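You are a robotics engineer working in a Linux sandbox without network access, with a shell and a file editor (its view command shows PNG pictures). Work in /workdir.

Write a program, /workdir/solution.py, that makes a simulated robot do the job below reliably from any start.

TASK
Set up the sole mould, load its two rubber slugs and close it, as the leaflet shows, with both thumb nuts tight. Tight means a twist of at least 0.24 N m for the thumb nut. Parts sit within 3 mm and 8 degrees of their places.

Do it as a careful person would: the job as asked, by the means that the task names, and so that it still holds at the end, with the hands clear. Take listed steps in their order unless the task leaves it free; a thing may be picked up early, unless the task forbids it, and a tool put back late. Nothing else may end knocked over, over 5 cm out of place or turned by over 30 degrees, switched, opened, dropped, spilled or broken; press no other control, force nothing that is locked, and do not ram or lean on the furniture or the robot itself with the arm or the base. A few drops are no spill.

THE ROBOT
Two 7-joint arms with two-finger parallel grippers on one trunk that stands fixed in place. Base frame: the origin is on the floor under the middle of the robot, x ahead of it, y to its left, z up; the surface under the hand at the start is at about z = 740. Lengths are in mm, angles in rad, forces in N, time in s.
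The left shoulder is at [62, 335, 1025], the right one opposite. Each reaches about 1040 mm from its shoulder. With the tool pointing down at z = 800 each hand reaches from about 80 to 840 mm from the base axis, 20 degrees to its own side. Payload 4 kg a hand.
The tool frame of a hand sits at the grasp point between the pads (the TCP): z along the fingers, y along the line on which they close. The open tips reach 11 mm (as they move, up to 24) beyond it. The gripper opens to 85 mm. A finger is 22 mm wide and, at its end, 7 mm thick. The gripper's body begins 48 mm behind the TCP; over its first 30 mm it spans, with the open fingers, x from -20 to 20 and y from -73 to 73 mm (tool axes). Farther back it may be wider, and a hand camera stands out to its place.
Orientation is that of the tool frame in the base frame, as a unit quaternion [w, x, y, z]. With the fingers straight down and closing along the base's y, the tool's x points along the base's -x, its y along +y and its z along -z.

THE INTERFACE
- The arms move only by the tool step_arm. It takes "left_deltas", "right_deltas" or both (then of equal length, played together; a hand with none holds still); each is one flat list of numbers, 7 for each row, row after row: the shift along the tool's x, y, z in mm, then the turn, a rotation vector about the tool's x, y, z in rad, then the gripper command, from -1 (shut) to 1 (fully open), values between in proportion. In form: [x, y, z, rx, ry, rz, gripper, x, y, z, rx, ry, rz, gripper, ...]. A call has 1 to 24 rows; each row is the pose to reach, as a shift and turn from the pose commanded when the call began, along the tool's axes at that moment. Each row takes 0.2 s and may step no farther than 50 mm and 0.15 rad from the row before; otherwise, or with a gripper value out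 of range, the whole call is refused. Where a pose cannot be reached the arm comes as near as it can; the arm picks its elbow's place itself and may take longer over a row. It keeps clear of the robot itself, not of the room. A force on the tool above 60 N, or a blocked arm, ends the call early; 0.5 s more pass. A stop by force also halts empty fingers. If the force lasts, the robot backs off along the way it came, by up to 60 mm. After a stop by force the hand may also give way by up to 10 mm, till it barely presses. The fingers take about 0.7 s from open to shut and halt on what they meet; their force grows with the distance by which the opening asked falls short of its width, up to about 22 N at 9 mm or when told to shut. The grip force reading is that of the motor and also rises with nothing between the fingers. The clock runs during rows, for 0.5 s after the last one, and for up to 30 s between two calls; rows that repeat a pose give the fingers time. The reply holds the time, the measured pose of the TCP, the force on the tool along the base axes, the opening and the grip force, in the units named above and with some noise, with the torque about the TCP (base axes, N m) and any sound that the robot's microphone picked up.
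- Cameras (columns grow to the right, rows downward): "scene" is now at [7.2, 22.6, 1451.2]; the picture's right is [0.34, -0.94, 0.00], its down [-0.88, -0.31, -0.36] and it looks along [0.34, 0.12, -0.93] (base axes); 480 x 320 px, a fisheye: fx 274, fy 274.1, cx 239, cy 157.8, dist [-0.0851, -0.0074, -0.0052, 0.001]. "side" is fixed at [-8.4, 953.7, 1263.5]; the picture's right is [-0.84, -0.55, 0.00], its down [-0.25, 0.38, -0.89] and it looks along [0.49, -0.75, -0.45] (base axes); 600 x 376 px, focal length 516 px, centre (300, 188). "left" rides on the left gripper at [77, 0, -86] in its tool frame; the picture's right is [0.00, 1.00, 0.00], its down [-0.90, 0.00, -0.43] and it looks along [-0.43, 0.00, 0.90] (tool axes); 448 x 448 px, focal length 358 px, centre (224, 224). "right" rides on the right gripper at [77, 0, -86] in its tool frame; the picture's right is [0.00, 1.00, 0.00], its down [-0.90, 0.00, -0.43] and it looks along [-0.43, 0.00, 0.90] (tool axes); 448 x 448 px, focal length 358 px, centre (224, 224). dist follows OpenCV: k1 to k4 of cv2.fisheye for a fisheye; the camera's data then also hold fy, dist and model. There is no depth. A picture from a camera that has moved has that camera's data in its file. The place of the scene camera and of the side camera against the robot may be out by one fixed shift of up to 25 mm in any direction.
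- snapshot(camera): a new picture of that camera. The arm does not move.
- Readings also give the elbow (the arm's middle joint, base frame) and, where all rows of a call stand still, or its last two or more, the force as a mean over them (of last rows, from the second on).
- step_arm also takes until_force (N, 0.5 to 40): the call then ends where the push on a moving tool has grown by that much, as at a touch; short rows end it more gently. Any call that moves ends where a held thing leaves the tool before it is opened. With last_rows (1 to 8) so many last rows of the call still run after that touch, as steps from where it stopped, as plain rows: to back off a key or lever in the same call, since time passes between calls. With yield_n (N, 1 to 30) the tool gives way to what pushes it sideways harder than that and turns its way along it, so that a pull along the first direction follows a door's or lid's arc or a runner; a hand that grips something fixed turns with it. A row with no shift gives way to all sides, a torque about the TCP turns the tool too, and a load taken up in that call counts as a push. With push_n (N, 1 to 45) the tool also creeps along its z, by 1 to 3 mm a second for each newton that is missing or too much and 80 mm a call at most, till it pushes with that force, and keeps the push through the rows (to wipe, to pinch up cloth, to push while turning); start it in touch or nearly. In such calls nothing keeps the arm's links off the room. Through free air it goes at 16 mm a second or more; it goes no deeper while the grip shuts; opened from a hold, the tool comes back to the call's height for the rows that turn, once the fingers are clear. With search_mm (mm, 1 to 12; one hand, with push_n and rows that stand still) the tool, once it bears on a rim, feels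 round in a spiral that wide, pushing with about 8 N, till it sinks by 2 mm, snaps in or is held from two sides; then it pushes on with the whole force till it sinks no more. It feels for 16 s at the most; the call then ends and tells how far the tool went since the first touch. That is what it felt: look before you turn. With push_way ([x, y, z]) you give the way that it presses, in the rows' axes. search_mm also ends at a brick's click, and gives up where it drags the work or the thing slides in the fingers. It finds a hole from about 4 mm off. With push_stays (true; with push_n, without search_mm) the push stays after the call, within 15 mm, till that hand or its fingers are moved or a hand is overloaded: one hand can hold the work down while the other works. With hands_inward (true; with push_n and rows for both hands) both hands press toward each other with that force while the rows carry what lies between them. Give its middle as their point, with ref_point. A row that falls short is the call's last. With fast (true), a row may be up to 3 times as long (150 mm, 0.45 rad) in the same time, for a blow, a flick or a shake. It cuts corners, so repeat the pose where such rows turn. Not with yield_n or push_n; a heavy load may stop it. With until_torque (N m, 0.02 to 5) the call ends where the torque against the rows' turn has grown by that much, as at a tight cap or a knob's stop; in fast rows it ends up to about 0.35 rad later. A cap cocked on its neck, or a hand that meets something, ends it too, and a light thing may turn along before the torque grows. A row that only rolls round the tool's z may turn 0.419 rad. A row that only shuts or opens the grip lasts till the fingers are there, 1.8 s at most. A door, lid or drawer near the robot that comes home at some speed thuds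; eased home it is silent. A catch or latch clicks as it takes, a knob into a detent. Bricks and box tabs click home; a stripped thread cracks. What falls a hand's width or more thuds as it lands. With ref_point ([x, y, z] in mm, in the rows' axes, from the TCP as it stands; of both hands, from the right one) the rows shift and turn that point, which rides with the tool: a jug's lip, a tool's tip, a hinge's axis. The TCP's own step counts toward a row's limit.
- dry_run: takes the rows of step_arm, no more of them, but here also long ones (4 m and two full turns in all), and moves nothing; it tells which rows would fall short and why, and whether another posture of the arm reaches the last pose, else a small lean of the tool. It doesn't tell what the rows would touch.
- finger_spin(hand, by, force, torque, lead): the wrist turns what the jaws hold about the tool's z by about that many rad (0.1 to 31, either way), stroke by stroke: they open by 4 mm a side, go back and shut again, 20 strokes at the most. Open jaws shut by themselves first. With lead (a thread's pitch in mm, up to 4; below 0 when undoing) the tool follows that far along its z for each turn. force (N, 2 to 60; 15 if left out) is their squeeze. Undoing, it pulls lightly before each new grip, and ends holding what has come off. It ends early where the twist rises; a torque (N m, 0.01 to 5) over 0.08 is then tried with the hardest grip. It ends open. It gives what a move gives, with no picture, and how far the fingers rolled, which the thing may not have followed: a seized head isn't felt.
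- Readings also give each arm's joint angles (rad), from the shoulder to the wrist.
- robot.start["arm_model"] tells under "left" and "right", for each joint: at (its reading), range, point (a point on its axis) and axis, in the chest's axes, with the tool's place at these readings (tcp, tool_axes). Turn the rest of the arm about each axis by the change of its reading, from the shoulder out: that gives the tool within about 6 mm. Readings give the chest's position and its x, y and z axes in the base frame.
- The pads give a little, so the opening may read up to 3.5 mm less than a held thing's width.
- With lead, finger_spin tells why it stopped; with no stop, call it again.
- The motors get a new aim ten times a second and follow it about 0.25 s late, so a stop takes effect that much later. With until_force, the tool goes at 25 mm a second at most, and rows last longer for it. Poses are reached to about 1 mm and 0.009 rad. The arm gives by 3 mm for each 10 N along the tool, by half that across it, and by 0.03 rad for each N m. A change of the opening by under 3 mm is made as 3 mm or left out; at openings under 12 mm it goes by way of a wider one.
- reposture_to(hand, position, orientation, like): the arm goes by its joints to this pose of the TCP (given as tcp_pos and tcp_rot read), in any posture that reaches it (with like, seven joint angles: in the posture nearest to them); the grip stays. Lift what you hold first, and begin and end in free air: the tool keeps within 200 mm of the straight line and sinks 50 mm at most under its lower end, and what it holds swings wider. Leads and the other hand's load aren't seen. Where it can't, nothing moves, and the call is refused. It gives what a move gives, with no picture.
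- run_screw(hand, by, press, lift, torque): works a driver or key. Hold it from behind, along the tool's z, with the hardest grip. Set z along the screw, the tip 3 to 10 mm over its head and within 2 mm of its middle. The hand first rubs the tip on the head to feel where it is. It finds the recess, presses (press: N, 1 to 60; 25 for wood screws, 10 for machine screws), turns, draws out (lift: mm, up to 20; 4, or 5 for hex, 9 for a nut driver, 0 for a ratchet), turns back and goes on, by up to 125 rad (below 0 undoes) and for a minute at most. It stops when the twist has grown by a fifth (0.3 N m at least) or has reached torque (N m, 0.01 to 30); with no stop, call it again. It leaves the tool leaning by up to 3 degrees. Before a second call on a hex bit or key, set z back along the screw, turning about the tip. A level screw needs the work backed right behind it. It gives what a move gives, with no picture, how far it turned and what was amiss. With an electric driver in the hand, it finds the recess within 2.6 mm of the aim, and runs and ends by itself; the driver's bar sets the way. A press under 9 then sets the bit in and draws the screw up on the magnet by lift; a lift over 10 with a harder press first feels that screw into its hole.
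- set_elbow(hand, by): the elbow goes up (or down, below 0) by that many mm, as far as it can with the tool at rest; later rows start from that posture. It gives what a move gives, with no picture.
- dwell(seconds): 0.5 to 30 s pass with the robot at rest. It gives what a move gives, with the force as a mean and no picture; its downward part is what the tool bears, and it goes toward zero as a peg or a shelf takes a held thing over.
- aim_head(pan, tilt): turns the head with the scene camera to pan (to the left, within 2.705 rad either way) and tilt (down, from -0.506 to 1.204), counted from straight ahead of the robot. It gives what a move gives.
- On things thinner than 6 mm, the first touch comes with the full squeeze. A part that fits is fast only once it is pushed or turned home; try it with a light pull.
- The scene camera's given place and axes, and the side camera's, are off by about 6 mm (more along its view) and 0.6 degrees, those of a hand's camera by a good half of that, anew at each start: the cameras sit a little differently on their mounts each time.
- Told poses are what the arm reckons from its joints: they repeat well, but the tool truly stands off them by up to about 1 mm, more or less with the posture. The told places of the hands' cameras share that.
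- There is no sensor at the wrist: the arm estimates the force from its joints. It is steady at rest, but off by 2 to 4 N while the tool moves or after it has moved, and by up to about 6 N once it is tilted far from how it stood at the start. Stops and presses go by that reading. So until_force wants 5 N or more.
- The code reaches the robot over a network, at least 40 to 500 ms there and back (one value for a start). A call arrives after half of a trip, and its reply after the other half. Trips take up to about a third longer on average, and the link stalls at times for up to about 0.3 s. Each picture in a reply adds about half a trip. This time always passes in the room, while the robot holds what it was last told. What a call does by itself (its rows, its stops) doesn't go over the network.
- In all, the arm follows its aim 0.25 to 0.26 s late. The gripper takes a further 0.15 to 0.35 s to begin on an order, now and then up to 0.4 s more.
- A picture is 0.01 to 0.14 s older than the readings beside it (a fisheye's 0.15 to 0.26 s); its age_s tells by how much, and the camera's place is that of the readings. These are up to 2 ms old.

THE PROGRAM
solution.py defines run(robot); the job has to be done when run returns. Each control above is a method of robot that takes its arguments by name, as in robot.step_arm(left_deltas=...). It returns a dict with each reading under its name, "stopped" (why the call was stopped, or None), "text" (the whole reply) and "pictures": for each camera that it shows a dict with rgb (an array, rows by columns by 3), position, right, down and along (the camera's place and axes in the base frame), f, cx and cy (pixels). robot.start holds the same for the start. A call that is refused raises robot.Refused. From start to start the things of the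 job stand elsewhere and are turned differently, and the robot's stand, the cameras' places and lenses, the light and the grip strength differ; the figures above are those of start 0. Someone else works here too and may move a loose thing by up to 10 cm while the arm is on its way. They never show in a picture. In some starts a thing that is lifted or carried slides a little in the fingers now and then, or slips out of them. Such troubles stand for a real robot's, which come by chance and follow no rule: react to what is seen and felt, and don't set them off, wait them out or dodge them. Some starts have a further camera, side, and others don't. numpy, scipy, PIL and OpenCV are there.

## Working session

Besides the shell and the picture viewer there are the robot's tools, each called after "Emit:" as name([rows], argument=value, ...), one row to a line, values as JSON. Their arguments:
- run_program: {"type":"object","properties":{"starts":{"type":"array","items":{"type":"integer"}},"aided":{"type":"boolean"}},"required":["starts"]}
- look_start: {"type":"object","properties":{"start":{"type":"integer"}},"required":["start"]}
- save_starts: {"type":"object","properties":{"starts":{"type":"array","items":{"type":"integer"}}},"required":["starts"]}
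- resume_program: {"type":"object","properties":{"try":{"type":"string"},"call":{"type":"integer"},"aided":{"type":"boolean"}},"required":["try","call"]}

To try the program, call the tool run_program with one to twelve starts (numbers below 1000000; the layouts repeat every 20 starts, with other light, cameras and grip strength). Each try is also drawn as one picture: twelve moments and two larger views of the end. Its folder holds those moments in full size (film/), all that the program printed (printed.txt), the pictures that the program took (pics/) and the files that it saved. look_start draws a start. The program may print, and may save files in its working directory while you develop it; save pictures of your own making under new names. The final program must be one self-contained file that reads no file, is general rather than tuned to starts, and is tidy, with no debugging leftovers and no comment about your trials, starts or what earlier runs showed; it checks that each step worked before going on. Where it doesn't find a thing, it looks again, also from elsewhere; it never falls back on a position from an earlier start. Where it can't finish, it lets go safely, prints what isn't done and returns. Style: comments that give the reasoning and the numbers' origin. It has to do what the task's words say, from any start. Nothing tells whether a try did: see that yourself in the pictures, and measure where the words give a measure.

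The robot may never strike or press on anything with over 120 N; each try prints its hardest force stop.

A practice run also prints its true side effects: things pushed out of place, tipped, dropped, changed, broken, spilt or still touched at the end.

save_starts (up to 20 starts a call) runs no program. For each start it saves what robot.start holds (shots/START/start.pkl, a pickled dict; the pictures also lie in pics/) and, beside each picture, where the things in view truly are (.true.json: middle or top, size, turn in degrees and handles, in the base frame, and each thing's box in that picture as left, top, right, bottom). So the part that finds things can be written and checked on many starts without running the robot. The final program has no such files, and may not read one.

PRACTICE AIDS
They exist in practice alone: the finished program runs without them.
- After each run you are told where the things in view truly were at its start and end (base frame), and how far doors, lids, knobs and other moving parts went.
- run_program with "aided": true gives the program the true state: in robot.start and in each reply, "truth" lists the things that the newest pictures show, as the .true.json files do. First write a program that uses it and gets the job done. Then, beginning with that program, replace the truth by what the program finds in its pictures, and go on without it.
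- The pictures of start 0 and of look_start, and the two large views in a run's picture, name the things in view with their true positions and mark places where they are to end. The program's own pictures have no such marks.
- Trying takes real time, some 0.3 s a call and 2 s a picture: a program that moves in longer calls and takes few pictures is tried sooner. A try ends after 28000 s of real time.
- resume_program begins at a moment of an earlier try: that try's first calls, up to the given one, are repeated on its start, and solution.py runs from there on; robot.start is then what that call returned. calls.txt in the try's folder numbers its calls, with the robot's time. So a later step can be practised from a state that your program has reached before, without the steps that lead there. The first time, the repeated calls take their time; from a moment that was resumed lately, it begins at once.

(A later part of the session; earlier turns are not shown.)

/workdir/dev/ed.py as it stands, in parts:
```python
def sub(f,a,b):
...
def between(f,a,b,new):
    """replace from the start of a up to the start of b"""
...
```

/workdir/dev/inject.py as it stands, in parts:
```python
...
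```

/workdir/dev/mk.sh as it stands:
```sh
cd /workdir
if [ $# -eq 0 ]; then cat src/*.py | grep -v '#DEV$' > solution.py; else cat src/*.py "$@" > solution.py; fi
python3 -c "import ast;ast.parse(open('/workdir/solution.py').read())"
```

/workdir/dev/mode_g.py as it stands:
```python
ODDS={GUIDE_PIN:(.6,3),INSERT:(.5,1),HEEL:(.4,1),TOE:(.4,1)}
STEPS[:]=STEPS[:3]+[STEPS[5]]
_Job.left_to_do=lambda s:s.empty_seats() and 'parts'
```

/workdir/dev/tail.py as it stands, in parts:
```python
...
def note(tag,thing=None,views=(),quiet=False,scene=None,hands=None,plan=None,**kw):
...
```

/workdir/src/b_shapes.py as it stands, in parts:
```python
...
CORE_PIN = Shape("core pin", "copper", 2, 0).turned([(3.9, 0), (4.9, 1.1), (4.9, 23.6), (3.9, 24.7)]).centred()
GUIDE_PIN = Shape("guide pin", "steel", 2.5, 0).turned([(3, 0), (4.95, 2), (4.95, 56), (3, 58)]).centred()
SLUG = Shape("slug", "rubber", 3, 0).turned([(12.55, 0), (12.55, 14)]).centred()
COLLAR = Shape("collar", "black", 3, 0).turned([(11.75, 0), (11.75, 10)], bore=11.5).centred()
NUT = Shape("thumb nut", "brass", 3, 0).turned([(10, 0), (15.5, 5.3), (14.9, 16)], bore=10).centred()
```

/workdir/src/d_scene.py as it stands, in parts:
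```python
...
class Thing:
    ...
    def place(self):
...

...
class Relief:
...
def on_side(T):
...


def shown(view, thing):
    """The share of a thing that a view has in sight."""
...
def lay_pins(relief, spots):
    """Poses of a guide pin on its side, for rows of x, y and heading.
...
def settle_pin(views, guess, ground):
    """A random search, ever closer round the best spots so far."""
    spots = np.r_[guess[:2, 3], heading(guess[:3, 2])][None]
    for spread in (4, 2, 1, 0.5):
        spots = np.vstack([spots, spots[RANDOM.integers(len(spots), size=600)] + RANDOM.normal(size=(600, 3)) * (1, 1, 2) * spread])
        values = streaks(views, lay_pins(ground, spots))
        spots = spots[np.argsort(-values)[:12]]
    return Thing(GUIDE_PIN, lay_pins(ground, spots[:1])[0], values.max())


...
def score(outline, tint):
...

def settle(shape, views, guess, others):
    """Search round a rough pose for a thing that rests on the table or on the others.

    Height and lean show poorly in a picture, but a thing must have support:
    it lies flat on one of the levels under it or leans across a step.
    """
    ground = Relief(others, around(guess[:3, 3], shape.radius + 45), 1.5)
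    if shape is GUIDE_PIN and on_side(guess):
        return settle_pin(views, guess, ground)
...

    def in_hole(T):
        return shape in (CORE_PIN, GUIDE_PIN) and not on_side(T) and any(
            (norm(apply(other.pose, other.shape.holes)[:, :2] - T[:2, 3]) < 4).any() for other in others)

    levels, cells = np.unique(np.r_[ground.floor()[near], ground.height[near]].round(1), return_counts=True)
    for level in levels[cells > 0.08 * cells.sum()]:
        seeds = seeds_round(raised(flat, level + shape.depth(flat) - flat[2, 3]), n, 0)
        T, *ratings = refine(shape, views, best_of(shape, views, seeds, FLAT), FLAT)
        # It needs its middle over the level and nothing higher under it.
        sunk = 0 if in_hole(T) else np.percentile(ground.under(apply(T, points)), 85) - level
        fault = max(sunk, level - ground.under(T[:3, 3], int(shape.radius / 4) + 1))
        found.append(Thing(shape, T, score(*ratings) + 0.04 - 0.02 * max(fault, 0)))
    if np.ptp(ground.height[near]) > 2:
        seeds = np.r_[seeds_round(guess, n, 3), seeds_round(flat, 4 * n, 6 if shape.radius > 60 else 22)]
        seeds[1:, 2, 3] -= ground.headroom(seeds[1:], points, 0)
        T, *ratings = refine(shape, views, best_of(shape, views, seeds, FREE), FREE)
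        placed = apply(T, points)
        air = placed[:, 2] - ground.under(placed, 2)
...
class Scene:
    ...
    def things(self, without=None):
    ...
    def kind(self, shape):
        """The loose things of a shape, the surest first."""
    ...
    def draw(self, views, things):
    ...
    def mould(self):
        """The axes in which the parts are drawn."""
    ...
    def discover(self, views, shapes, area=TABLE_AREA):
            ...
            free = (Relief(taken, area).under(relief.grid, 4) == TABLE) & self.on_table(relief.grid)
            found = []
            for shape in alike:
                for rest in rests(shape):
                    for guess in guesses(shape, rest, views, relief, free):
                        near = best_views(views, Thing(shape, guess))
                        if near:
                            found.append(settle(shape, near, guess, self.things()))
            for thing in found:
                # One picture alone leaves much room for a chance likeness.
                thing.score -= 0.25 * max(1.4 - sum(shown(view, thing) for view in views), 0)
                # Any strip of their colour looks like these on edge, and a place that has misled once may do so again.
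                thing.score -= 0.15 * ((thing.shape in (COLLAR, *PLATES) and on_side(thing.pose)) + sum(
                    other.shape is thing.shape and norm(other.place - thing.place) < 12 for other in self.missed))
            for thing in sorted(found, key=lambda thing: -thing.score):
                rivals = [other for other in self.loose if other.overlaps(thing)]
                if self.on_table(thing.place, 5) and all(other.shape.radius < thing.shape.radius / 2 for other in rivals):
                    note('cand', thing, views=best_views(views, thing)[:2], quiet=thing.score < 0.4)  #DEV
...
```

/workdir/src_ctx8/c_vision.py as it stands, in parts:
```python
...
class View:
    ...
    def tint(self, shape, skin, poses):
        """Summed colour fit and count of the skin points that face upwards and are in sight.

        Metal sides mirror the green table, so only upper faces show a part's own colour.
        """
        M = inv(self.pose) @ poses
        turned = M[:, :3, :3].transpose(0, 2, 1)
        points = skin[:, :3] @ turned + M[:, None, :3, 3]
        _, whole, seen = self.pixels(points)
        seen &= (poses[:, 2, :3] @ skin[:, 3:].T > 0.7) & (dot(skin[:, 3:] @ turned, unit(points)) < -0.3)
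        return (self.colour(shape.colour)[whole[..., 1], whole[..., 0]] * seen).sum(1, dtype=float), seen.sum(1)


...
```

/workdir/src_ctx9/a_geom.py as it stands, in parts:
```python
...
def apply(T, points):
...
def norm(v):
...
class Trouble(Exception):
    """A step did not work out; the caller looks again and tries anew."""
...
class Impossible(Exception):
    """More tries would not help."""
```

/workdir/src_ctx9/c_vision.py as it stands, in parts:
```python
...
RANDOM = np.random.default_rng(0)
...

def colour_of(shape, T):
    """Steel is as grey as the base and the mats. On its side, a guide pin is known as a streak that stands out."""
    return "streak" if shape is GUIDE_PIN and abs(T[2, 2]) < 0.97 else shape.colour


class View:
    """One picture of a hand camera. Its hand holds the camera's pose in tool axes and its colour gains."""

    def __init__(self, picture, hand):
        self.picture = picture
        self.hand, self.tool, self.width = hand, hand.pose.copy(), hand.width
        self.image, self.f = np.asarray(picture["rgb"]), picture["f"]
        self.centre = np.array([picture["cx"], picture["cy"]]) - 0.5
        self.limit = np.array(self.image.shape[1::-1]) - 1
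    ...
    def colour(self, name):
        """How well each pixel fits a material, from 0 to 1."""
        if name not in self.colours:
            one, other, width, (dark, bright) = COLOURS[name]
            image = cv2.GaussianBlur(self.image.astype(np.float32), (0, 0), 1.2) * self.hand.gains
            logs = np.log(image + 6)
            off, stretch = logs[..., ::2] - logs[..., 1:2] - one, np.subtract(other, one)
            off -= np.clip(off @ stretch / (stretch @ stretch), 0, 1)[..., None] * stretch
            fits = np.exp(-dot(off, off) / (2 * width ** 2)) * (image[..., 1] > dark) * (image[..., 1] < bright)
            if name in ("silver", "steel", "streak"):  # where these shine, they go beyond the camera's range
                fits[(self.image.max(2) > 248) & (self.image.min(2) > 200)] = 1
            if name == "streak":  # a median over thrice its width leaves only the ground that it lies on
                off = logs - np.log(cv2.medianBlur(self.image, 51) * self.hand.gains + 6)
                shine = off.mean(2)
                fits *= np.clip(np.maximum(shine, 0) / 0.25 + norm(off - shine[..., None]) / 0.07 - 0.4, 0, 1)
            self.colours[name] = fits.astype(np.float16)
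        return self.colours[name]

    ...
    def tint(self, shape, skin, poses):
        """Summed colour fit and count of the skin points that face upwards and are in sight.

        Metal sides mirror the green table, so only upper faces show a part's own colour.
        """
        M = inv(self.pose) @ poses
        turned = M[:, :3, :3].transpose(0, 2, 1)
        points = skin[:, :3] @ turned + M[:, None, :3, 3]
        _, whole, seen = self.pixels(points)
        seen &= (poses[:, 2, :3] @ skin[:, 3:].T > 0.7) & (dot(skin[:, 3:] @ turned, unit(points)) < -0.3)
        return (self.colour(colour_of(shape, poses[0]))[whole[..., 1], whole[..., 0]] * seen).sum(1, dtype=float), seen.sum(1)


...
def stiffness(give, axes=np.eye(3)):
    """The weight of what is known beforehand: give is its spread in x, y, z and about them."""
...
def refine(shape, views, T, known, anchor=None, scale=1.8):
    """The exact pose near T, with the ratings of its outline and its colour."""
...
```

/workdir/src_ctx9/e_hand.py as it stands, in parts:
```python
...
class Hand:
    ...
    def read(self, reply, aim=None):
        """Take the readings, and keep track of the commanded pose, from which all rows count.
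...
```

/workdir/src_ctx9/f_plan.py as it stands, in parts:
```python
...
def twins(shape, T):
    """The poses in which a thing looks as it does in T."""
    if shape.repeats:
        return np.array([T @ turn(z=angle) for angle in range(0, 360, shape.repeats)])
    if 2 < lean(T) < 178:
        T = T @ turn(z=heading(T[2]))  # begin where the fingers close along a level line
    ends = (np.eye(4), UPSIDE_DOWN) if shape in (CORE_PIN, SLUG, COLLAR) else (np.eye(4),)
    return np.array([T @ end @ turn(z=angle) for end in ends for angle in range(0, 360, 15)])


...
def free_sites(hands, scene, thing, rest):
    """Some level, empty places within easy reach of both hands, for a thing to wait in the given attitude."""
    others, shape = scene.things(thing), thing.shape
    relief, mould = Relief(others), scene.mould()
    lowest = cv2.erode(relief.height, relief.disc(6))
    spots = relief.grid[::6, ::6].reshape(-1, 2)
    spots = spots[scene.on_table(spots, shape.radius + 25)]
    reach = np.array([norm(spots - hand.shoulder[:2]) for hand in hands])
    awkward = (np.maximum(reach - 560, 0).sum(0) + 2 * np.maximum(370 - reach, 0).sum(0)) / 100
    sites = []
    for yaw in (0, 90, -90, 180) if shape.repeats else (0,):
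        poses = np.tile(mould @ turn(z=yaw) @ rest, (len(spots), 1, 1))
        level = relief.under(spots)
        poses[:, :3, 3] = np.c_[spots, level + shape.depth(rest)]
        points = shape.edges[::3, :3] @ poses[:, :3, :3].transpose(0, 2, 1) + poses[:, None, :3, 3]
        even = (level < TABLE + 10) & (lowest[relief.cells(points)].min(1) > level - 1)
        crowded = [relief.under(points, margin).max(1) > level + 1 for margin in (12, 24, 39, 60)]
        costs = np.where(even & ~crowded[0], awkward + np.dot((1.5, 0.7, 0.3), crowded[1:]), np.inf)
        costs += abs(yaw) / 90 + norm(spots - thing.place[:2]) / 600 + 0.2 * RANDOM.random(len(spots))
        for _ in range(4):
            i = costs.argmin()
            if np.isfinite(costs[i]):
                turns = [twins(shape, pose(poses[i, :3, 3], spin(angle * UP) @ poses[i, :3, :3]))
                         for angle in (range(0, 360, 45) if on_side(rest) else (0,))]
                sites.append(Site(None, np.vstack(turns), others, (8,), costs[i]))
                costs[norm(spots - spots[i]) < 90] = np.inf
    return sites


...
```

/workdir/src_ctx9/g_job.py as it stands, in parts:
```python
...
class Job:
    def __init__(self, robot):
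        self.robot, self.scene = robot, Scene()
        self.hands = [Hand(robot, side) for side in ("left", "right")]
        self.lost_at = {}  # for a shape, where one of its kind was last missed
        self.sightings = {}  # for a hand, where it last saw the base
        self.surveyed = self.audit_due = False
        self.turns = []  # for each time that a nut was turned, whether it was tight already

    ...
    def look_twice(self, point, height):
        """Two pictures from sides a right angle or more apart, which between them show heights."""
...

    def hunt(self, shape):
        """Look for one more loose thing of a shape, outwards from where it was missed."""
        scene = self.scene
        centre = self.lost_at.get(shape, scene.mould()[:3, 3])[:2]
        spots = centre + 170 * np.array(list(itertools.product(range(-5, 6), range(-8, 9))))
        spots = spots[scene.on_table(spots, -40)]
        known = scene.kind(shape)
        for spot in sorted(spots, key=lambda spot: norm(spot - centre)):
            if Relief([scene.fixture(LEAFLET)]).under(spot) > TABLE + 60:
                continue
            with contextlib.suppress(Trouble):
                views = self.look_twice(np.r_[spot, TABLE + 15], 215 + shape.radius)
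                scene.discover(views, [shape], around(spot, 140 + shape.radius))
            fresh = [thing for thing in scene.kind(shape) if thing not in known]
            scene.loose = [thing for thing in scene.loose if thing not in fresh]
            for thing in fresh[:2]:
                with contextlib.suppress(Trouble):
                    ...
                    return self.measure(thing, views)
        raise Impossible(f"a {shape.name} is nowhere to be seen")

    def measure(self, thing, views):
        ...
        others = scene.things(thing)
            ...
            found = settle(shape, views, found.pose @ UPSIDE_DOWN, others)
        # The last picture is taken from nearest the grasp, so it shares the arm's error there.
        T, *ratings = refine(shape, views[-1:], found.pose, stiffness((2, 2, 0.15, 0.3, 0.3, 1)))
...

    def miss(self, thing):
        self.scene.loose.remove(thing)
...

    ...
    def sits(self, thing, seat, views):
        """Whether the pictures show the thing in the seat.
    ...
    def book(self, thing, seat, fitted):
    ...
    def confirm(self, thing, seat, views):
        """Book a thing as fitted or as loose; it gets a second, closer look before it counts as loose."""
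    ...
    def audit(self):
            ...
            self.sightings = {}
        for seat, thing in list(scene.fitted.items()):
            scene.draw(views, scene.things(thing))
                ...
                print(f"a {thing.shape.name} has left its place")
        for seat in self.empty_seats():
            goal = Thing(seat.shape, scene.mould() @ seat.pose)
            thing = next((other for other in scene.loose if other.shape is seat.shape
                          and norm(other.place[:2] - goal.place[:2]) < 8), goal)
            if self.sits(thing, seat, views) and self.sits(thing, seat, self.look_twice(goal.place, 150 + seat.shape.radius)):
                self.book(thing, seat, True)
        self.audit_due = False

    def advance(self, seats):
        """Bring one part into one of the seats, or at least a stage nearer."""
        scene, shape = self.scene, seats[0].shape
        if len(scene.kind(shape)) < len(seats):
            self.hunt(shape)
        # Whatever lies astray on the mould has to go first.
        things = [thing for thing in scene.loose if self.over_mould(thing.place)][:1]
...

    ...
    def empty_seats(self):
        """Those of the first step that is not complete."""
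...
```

View /workdir/dev/o.png

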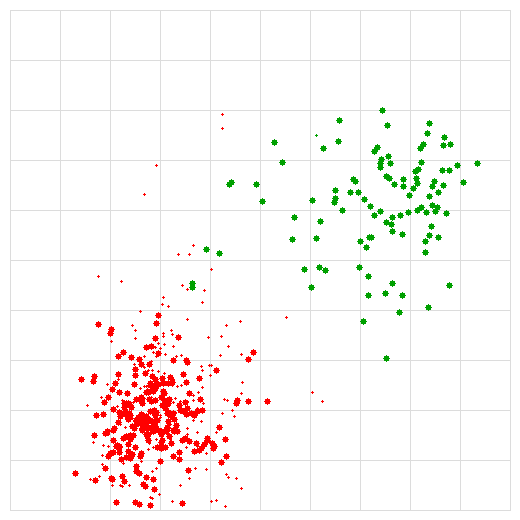

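```bash
cd /workdir; python3 - <<'E'
exec(open('/workdir/dev/ed.py').read())
sub('src/d_scene.py','''    return Thing(GUIDE_PIN, lay_pins(ground, spots[:1])[0], values.max())
''','''    T = lay_pins(ground, spots[:1])[0]
    # With what little outline there is, a pin adds up to over 0.86; lettering or a strip of mat stays under 0.8.
    outline = refine(GUIDE_PIN, views, T, stiffness((1, 1, 0.5, 1, 1, 1)), scale=2.2)[1]
    return Thing(GUIDE_PIN, T, 0.58 * (values.max() + outline))
''')
sub('src/d_scene.py','''    def in_hole(T):
        return shape in (CORE_PIN, GUIDE_PIN) and not on_side(T) and any(
            (norm(apply(other.pose, other.shape.holes)[:, :2] - T[:2, 3]) < 4).any() for other in others)

''','')
sub('src/d_scene.py','''def settle(shape, views''','''def in_hole(shape, T, others):
    return shape in (CORE_PIN, GUIDE_PIN) and not on_side(T) and any(
        (norm(apply(other.pose, other.shape.holes)[:, :2] - T[:2, 3]) < 4).any() for other in others)


def settle(shape, views''')
s=open('/workdir/src/d_scene.py').read().replace('if in_hole(T) else','if in_hole(shape, T, others) else');open('/workdir/src/d_scene.py','w').write(s)
sub('src/d_scene.py','''            for thing in found:
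                # One picture''','''            # A guide pin is too slim to have landed on its end, unless in a hole.
            found = [thing for thing in found if thing.shape is not GUIDE_PIN or on_side(thing.pose)
                     or in_hole(GUIDE_PIN, thing.pose, self.things())]
            for thing in found:
                # One picture''')
between('src/c_vision.py','def colour_of','class View','')
sub('src/c_vision.py','self.colour(colour_of(shape, poses[0]))','self.colour(shape.colour)')
sub('src/c_vision.py','''            if name == "streak":  # a median over thrice its width leaves only the ground that it lies on
''','''            if name == "streak":
                # A guide pin is as grey as the base and the mats, but stands out from them.
                # A median over thrice its width leaves only the ground that it lies on.
''')
sub('src/f_plan.py','if shape in (CORE_PIN, SLUG, COLLAR) else (np.eye(4),)','if shape is not NUT else (np.eye(4),)')
between('src/g_job.py','        # The last picture is taken from nearest','    def miss(','''        T, sure = found.pose, found.score
        if not (shape is GUIDE_PIN and on_side(T)):
            # The last picture is taken from nearest the grasp, so it shares the arm's error there.
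            T, *ratings = refine(shape, views[-1:], T, stiffness((2, 2, 0.15, 0.3, 0.3, 1)))
            sure = min(sure, score(*ratings))
        note('measure', Thing(shape, T, sure), views=views, joint=found.score, moved=T[:3, 3] - thing.place)  #DEV
        if sure < 0.45:
            self.miss(thing)
            raise Trouble(f"the {shape.name} is not where it was")
        thing.pose, thing.score = T, found.score

''')
between('src/g_job.py','    def hunt(self','        spots = spots[scene.on_table','''    def hunt(self, seats):
        """If a part for the seats is lacking, look for it, outwards from where it was missed."""
        scene = self.scene
        if not seats or len(scene.kind(seats[0].shape)) >= len(seats):
            return None
        shape = seats[0].shape
        centre = self.lost_at.get(shape, scene.mould()[:3, 3])[:2] + 40 * self.vain_hunts * RANDOM.uniform(-1, 1, 2)
        spots = centre + 170 * np.array(list(itertools.product(range(-5, 6), range(-8, 9))))
''')
sub('src/g_job.py','''        raise Impossible(f"a {shape.name} is nowhere to be seen")
''','''        self.vain_hunts, self.audit_due, scene.missed = self.vain_hunts + 1, True, []
        raise (Trouble if self.vain_hunts < 3 else Impossible)(f"a {shape.name} is nowhere to be seen")
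''')
sub('src/g_job.py','''        self.sightings = {}  # for a hand''','''        self.vain_hunts = 0
        self.sightings = {}  # for a hand''')
between('src/g_job.py','        for seat, thing in list(scene.fitted.items()):','    def advance(','''        for seat in self.empty_seats():
            goal = Thing(seat.shape, scene.mould() @ seat.pose)
            thing = next((other for other in scene.loose if other.shape is seat.shape
                          and norm(other.place[:2] - goal.place[:2]) < 8), goal)
            if self.sits(thing, seat, views) and self.sits(thing, seat, self.look_twice(goal.place, 150 + seat.shape.radius)):
                self.book(thing, seat, True)
        self.hunt(self.empty_seats())  # first, for what has fallen may be hiding what is fitted
        for seat, thing in list(scene.fitted.items()):
            scene.draw(views, scene.things(thing))
            if max(shown(view, thing) for view in views) > 0.7 and not self.confirm(thing, seat, views):
                print(f"a {thing.shape.name} has left its place")
        self.audit_due = False

''')
sub('src/g_job.py','''        if len(scene.kind(shape)) < len(seats):
            self.hunt(shape)
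''','''        self.hunt(seats)
''')
E
grep -n "colour_of" src/*.py dev/tail.py; cat dev/replay.py; cat src/e_hand.py
```

```text
# replay.py RUN: runs ../solution.py against the recorded replies while the kinds of call agree
import sys,os,pickle,cv2,runpy,tempfile
R=[];f=open(f'/workdir/runs/{sys.argv[1]}/replies.pkl','rb')
while True:
    try: R.append(pickle.load(f))
    except Exception: break
for _,_,o in R:
    for p in o.get('pictures',{}).values(): p['rgb']=cv2.imdecode(p['rgb'],1)
class End(BaseException): pass
class Robot:
    start=R[0][2];i=0
    class Refused(Exception): pass
    def __getattr__(s,name):
        def call(**kw):
            s.i+=1
            if s.i>=len(R) or R[s.i][0]!=name: raise End(f'diverges at {s.i}/{len(R)} {name}')
            return R[s.i][2]
        return call
d=tempfile.mkdtemp();os.chdir(d)
try: runpy.run_path('/workdir/solution.py')['run'](Robot())
except End as e: print(e)
os.system(f'grep -v " cand " {d}/log.txt | tail -{sys.argv[2] if sys.argv[2:] else 4} | cut -c1-170')


# ----------------------------------------------------------------------------
# The arms
# ----------------------------------------------------------------------------
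UPPER_ARM, FOREARM, HAND_LENGTH = 421.0, 314.4, 309.4  # between the joints of arm_model
ROW_TURN = 7.0  # 24 such rows stay under half a turn, where a rotation vector would wrap


def surface(solids, step):
    points = []
    for solid in solids:
        spans = zip(solid.corners.min(0), solid.corners.max(0))
        grid = np.array(list(itertools.product(*[np.linspace(a, b, int((b - a) / step) + 2) for a, b in spans])))
        depth = -(grid @ solid.planes[:, :3].T + solid.planes[:, 3]).max(1)
        points += [solid.corners, grid[(depth > -0.1) & (depth < step / 3)]]
    return np.vstack(points)


# Palm, motor housing, camera and wrist in tool axes, measured in pictures of the hand.
BODY = surface([block((-20, 20), (-25, 25), (-79, -47)), block((-53, 40), (-38, 38), (-127, -79)),
                block((40, 99), (-16, 16), (-127, -79)), block((-50, 80), (-50, 50), (-360, -127))], 25)


@functools.lru_cache(None)
def finger_points(width):
    solids = finger_solids(width)
    return np.vstack([surface(solids[0::3] + solids[1::3], 7), surface(solids[2::3], 14)])


def headroom(relief, poses, width, margin):
    """Least height of the hand over all that is within margin of it, for each pose."""
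    return np.minimum(relief.headroom(poses, finger_points(round(width)), margin),
                      relief.headroom(poses, BODY, margin + 9) - 5)


def straight(start, end, step):
    distance, angle = gap(start, end)
    n = int(max(distance / step, angle / ROW_TURN)) + 1
    return [blend(start, end, (i + 1) / n) for i in range(n)]


def flight(start, end, via, extra_turn):
    """Poses from start to end, turning evenly about the vertical; at a via point the fingers hang down."""
    places = np.array([start[:3, 3], *via, end[:3, 3]])
    leans = np.array([swing(-UP, start[:3, 2]), *[np.zeros(3) for _ in via], swing(-UP, end[:3, 2])])
    upright = spin(-leans[0]) @ start[:3, :3]
    yaw = wrap(heading(spin(-leans[-1]) @ end[:3, 0]) - heading(upright[:, 0])) + extra_turn
    rows = np.maximum(norm(np.diff(places, axis=0)) / 35, norm(np.diff(leans, axis=0)) / 4) + 0.01
    knots = np.r_[0, np.cumsum(rows)] / rows.sum()
    fastest = abs(yaw) + (norm(np.diff(leans, axis=0)) / np.diff(knots)).max()
    s = np.linspace(0, 1, int(max(rows.sum(), fastest / ROW_TURN)) + 2)
    places, leans = [np.transpose([np.interp(s, knots, column) for column in a.T]) for a in (places, leans)]
    poses = np.tile(np.eye(4), (len(s), 1, 1))
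    poses[:, :3, 3], poses[:, :3, :3] = places, spin(leans) @ spin(np.outer(s * yaw, UP)) @ upright
    return poses


class Hand:
    def __init__(self, robot, side):
        self.robot, self.side = robot, side
        self.sign = sign = 1 if side == "left" else -1
        self.shoulder = np.add(robot.start["chest position"], (62, 335 * sign, 0))
        self.park = pose((300, 580 * sign, 1020)) @ turn(z=-90) @ DOWN  # beyond the other hand's reach
        self.barred = []  # poses at which the arm has stuck
        self.opening = 85.0
        self.load, self.span = None, 0.0  # the thing in the fingers, with its pose in tool axes, and its width
        self.read(robot.start)
        # A picture's told place strays from the told tool by up to 1.6 mm, so the camera is reckoned from the tool.
        picture = robot.start["pictures"][side]
        axes = Rotation.from_matrix(np.transpose([picture[axis] for axis in ("right", "down", "along")]))
        self.told_camera = self.camera = inv(self.pose) @ pose(picture["position"], axes.as_matrix())
        self.gains, self.pads = np.ones(3, np.float32), None

    def read(self, reply, aim=None):
        """Take the readings, and keep track of the commanded pose, from which all rows count.

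        After an early end it is only known to be near the measured one. Joint
        friction scatters single readings by 0.5 mm, so later ones are averaged in.
        """
        def reading(name):
            return np.array(reply[f"{self.side}_{name}"], float)

        self.pose = pose(reading("tcp_pos"), Rotation.from_quat(np.roll(reading("tcp_rot"), -1)).as_matrix())
        self.width, self.force, self.elbow = float(reading("gripper_width")), reading("contact_force"), reading("elbow")
        self.joints = reading("joint angles")
        self.readings = 0 if aim is None else self.readings + 1
        self.aim = self.pose if aim is None else blend(aim, self.pose, max(1 / self.readings, 0.2))

    def posture(self, poses):
        """With the elbow up: its place, the wrist's distance, and the angles of the last three joints."""
        x, z = poses[..., :3, 0], poses[..., :3, 2]
        wrist = poses[..., :3, 3] - HAND_LENGTH * z - self.shoulder
        out, d = unit(wrist), np.clip(norm(wrist), 110, 735)[..., None]
        along = (UPPER_ARM ** 2 - FOREARM ** 2 + d ** 2) / (2 * d)
        elbow = along * out + np.sqrt(UPPER_ARM ** 2 - along ** 2) * unit(UP - out * out[..., 2:])
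        forearm = unit(wrist - elbow)
        hinge = np.cross(forearm, z)
        roll = angle_between(np.cross(z, hinge), x) * np.where(dot(hinge, x) < 0, self.sign, -self.sign)
        return (elbow + self.shoulder, norm(wrist), angle_between(hinge, np.cross(UP, out)),
                angle_between(forearm, z), roll)

    def strain(self, poses, with_roll=True):
        """0 for an easy pose, 1 near the arm's limits.

        The elbow's range allows 245 to 735 mm from shoulder to wrist; the wrist
        bends by 117 degrees and rolls by 175, and is singular when straight.
        The other arm, when parked, stands upright at its shoulder and its hand.
        """
        elbow, distance, twist, bend, roll = self.posture(poses)
        place, wrist = poses[..., :3, 3], poses[..., :3, 3] - HAND_LENGTH * poses[..., :3, 2]
        apart = np.min([norm(point[..., :2] - post[:2] * (1, -1)) for post in (self.shoulder, self.park[:3, 3])
                        for point in (place, wrist, (wrist + elbow) / 2)], axis=0)
        terms = [(distance - 640) / 80, (330 - distance) / 70, (twist - 50) / 40, (bend - 95) / 17, (35 - bend) / 20,
                 (abs(roll) - 110) / 42 * with_roll, (230 - apart) / 60, 0 * roll]
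        for T in self.barred:
            terms.append(2 - norm(place - T[:3, 3]) / 60 - angle_between(poses[..., :3, 0], T[:3, 0]) / 40)
        return np.max(terms, axis=0)

    def play(self, poses, **options):
        """Run through poses, one to a row. Returns False if the arm did not get to the last."""
        for i in range(0, len(poses), 24):
            some = np.array(poses[i:i + 24])
            moves = inv(self.aim) @ some
            rows = np.c_[moves[:, :3, 3], np.radians(rotvec(moves[:, :3, :3])), [self.opening / 42.5 - 1] * len(some)]
            reply = self.robot.step_arm(**{f"{self.side}_deltas": rows.ravel().tolist()}, **options)
            early = reply["stopped"] or "push_n" in options or any("reach" in key for key in reply)
            self.read(reply, None if early else some[-1])
            if self.load and self.width < self.span - 5:
                raise Dropped(f"the {self.load.shape.name} left the fingers")
            if early:
                return False
        return True

    def move(self, goal, step=15):
        """A short straight move through free air."""
        for _ in range(3):
            self.play(straight(self.aim, goal, step) + [goal])
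            distance, angle = gap(self.pose, goal)
            if distance < 0.9 and angle < 0.6:
                return
            self.aim, self.readings = self.pose, 1
        if distance > 3 or angle > 2:
            raise Trouble(f"the {self.side} arm does not get to its pose")

    def feel(self, goal, force):
        """Go slowly to goal; True if something was met on the way. Short rows end it gently."""
        return not self.play(straight(self.aim, goal, 2.5), until_force=force)

    def sink(self, goal, force, slow=()):
        """Go straight down on to goal; True if something was met on the way.

        A stop takes effect 0.25 s late, so rows are short near the heights in slow, where a touch is likely.
        """
        heights = [self.aim[2, 3] - goal[2, 3]]
        while heights[-1] > 0:
            heights.append(max(heights[-1] - (1.2 if any(-3 < heights[-1] - h < 5 for h in slow) else 3.5), 0))
        return not self.play([raised(goal, height) for height in heights], until_force=force)

    def grip(self, opening):
        self.opening = min(opening, 85.0)
        self.play([self.aim])

    def route(self, start, end, relief, load, width, roll=None):
        """Poses that go up, across and down, no higher than needed; None if the arm cannot follow any.

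        A load is carried low, so that a slip does no harm, but 40 mm up, which
        clears all but the tallest parts wherever they may have been put.
        Empty fingers stay above those too. The wrist's roll, where it has been
        read, tells which way round the hand must turn to stay off its stop.
        """
        limit = max(1.1, *(self.strain(np.array([start, end]), False) + 0.1))
        middle = (start[:3, 3] + end[:3, 3]) / 2
        detours = [[middle + (x, y, 0)] for x in (0, -120, 120, -240) for y in (0, -120, 120)]
        found = []
        for via in [[]] + detours:
            for extra_turn in (0, 360, -360):
                poses = flight(start, end, via, extra_turn)
                rolls = np.degrees(np.unwrap(np.radians(self.posture(poses)[-1])))
                rolls = abs(rolls + (0 if roll is None else 360 * round((roll - rolls[0]) / 360)))
                if rolls[-1] > 180 or rolls.max() > max(155, rolls[0], rolls[-1]) + 8:
                    continue
                if load:
                    points = apply(load.pose, load.shape.edges[::2, :3])
                    lift = np.maximum(14 - np.minimum(relief.headroom(poses, points, 21), headroom(relief, poses, width, 21)),
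                                      TABLE + 40 - (poses[:, 2, :3] @ points.T + poses[:, 2, 3:]).min(1))
                else:
                    lift = np.maximum(20 - headroom(relief, poses, width, 21), TABLE + 100 - poses[:, 2, 3])
                apart = abs(np.subtract.outer(*[np.arange(len(poses))] * 2))
                poses[:, 2, 3] = (poses[:, 2, 3] + np.maximum(lift, 0) - 15 * np.maximum(apart - 1, 0)).max(1)
                if self.strain(poses, False).max() < limit:
                    found.append((len(poses) + lift.max() / 5, poses))
            if found and not via and lift.max() < 130:
                break
        if not found:
            return None
        poses = min(found, key=lambda entry: entry[0])[1]
        # The arm follows a row late; a repeated pose keeps it from cutting the corners.
        return straight(start, poses[0], 30) + list(poses) + [poses[-1]] + straight(poses[-1], end, 25) + [end]

    def travel(self, goal, relief):
        trail = [self.aim]
        for _ in range(3):
            poses = self.route(self.aim, goal, relief, self.load, self.width, np.degrees(self.joints[6]))
            if poses is None:
                break
            arrived = self.play(poses)
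            # The arm lets its elbow drift, and then meets limits that it need not.
            if norm(self.posture(self.pose)[0] - self.elbow) > 70:
                self.read(self.robot.set_elbow(hand=self.side, by=200), self.aim if arrived else None)
            if arrived:
                distance, angle = gap(self.pose, goal)
                return self.move(goal) if distance > 0.9 or angle > 0.6 else None
            trail += poses[:np.argmin([np.dot(gap(T, self.pose), (1, 5)) for T in poses])] + [self.aim]
        # The way it came is the one sure way out of a corner.
        if len(trail) > 1:
            self.barred.append(self.pose)
            self.play([T for a, b in zip(trail[::-1], trail[-2::-1]) for T in straight(a, b, 45)])
        raise Trouble(f"the {self.side} arm finds no way")

    def retire(self, relief):
        """Go to the parking place. An upper arm that is twisted round would soon run its shoulder into a stop."""
        if gap(self.pose, self.park)[0] > 10:
            self.travel(self.park, relief)
        if abs(self.joints[2]) > 1.4:
            self.read(self.robot.reposture_to(
                hand=self.side, position=self.park[:3, 3].tolist(),
                orientation=np.roll(Rotation.from_matrix(self.park[:3, :3]).as_quat(), 1).tolist(),
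                like=[-0.8, 0.12, 0.0, 1.82, 0.0, 1.2, 0.82 - 1.57 * self.sign]))  # its angles there with the elbow up

    def picture(self):
        return self.robot.snapshot(camera=self.side)["pictures"][self.side]

    def view(self):
        return View(self.picture(), self)

    def viewpoint(self, point, height, relief, sides):
        """The cost and the pose of the best look at a point from that height.

        Sides are the headings in which the camera should best stand off the hand.
        """
        centred = DOWN @ shift(0.477 * height - 77, 0, 86 - height)  # the camera looks 25.5 degrees aslant
        yaws, leans = np.array(list(itertools.product(range(0, 360, 15), (0, -13, 13, -26, 26)))).T
        poses = np.array([pose(point) @ turn(z=yaw + 180) @ turn(y=lean) @ centred for yaw, lean in zip(yaws, leans)])
        cramped = np.maximum(20 - headroom(relief, poses, 85, 21), 0)
        poses[:, 2, 3] += cramped
        sight = point + np.linspace(0.15, 1, 18)[:, None, None] * (poses[:, :3] @ (77, 0, -86, 1) - point)
        hidden = (relief.under(sight, 6) > sight[..., 2] + 5).any(0)
        strain = self.strain(poses)
        costs = (abs(wrap(np.subtract.outer(yaws, sides))).min(1) / 50 + abs(leans) / 26 + (leans < 0) * 0.3
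                 + cramped / 30 + 3 * hidden + np.where(strain < 1, strain, np.inf))
        return costs.min(), poses[costs.argmin()]
```

```bash
cd /workdir; sh dev/mk.sh dev/tail.py dev/inject.py dev/mode_g.py; python3 dev/replay.py 021_start203 3
```

```text
139 336s mould base s0.81 n=264 off=[0.32 0.11 -0.19 0.04]
139 336s seated heel plate s0.38 off=[0.36 0.04 -0.33] turn=[-0.23 0.19 -0.03] ratings=[0.42 0.45]
140 340s END real=32.8 cpu=32.8
the size insert left the fingers; trying again
the heel plate left the fingers; trying again
diverges at 141/361 step_arm
```

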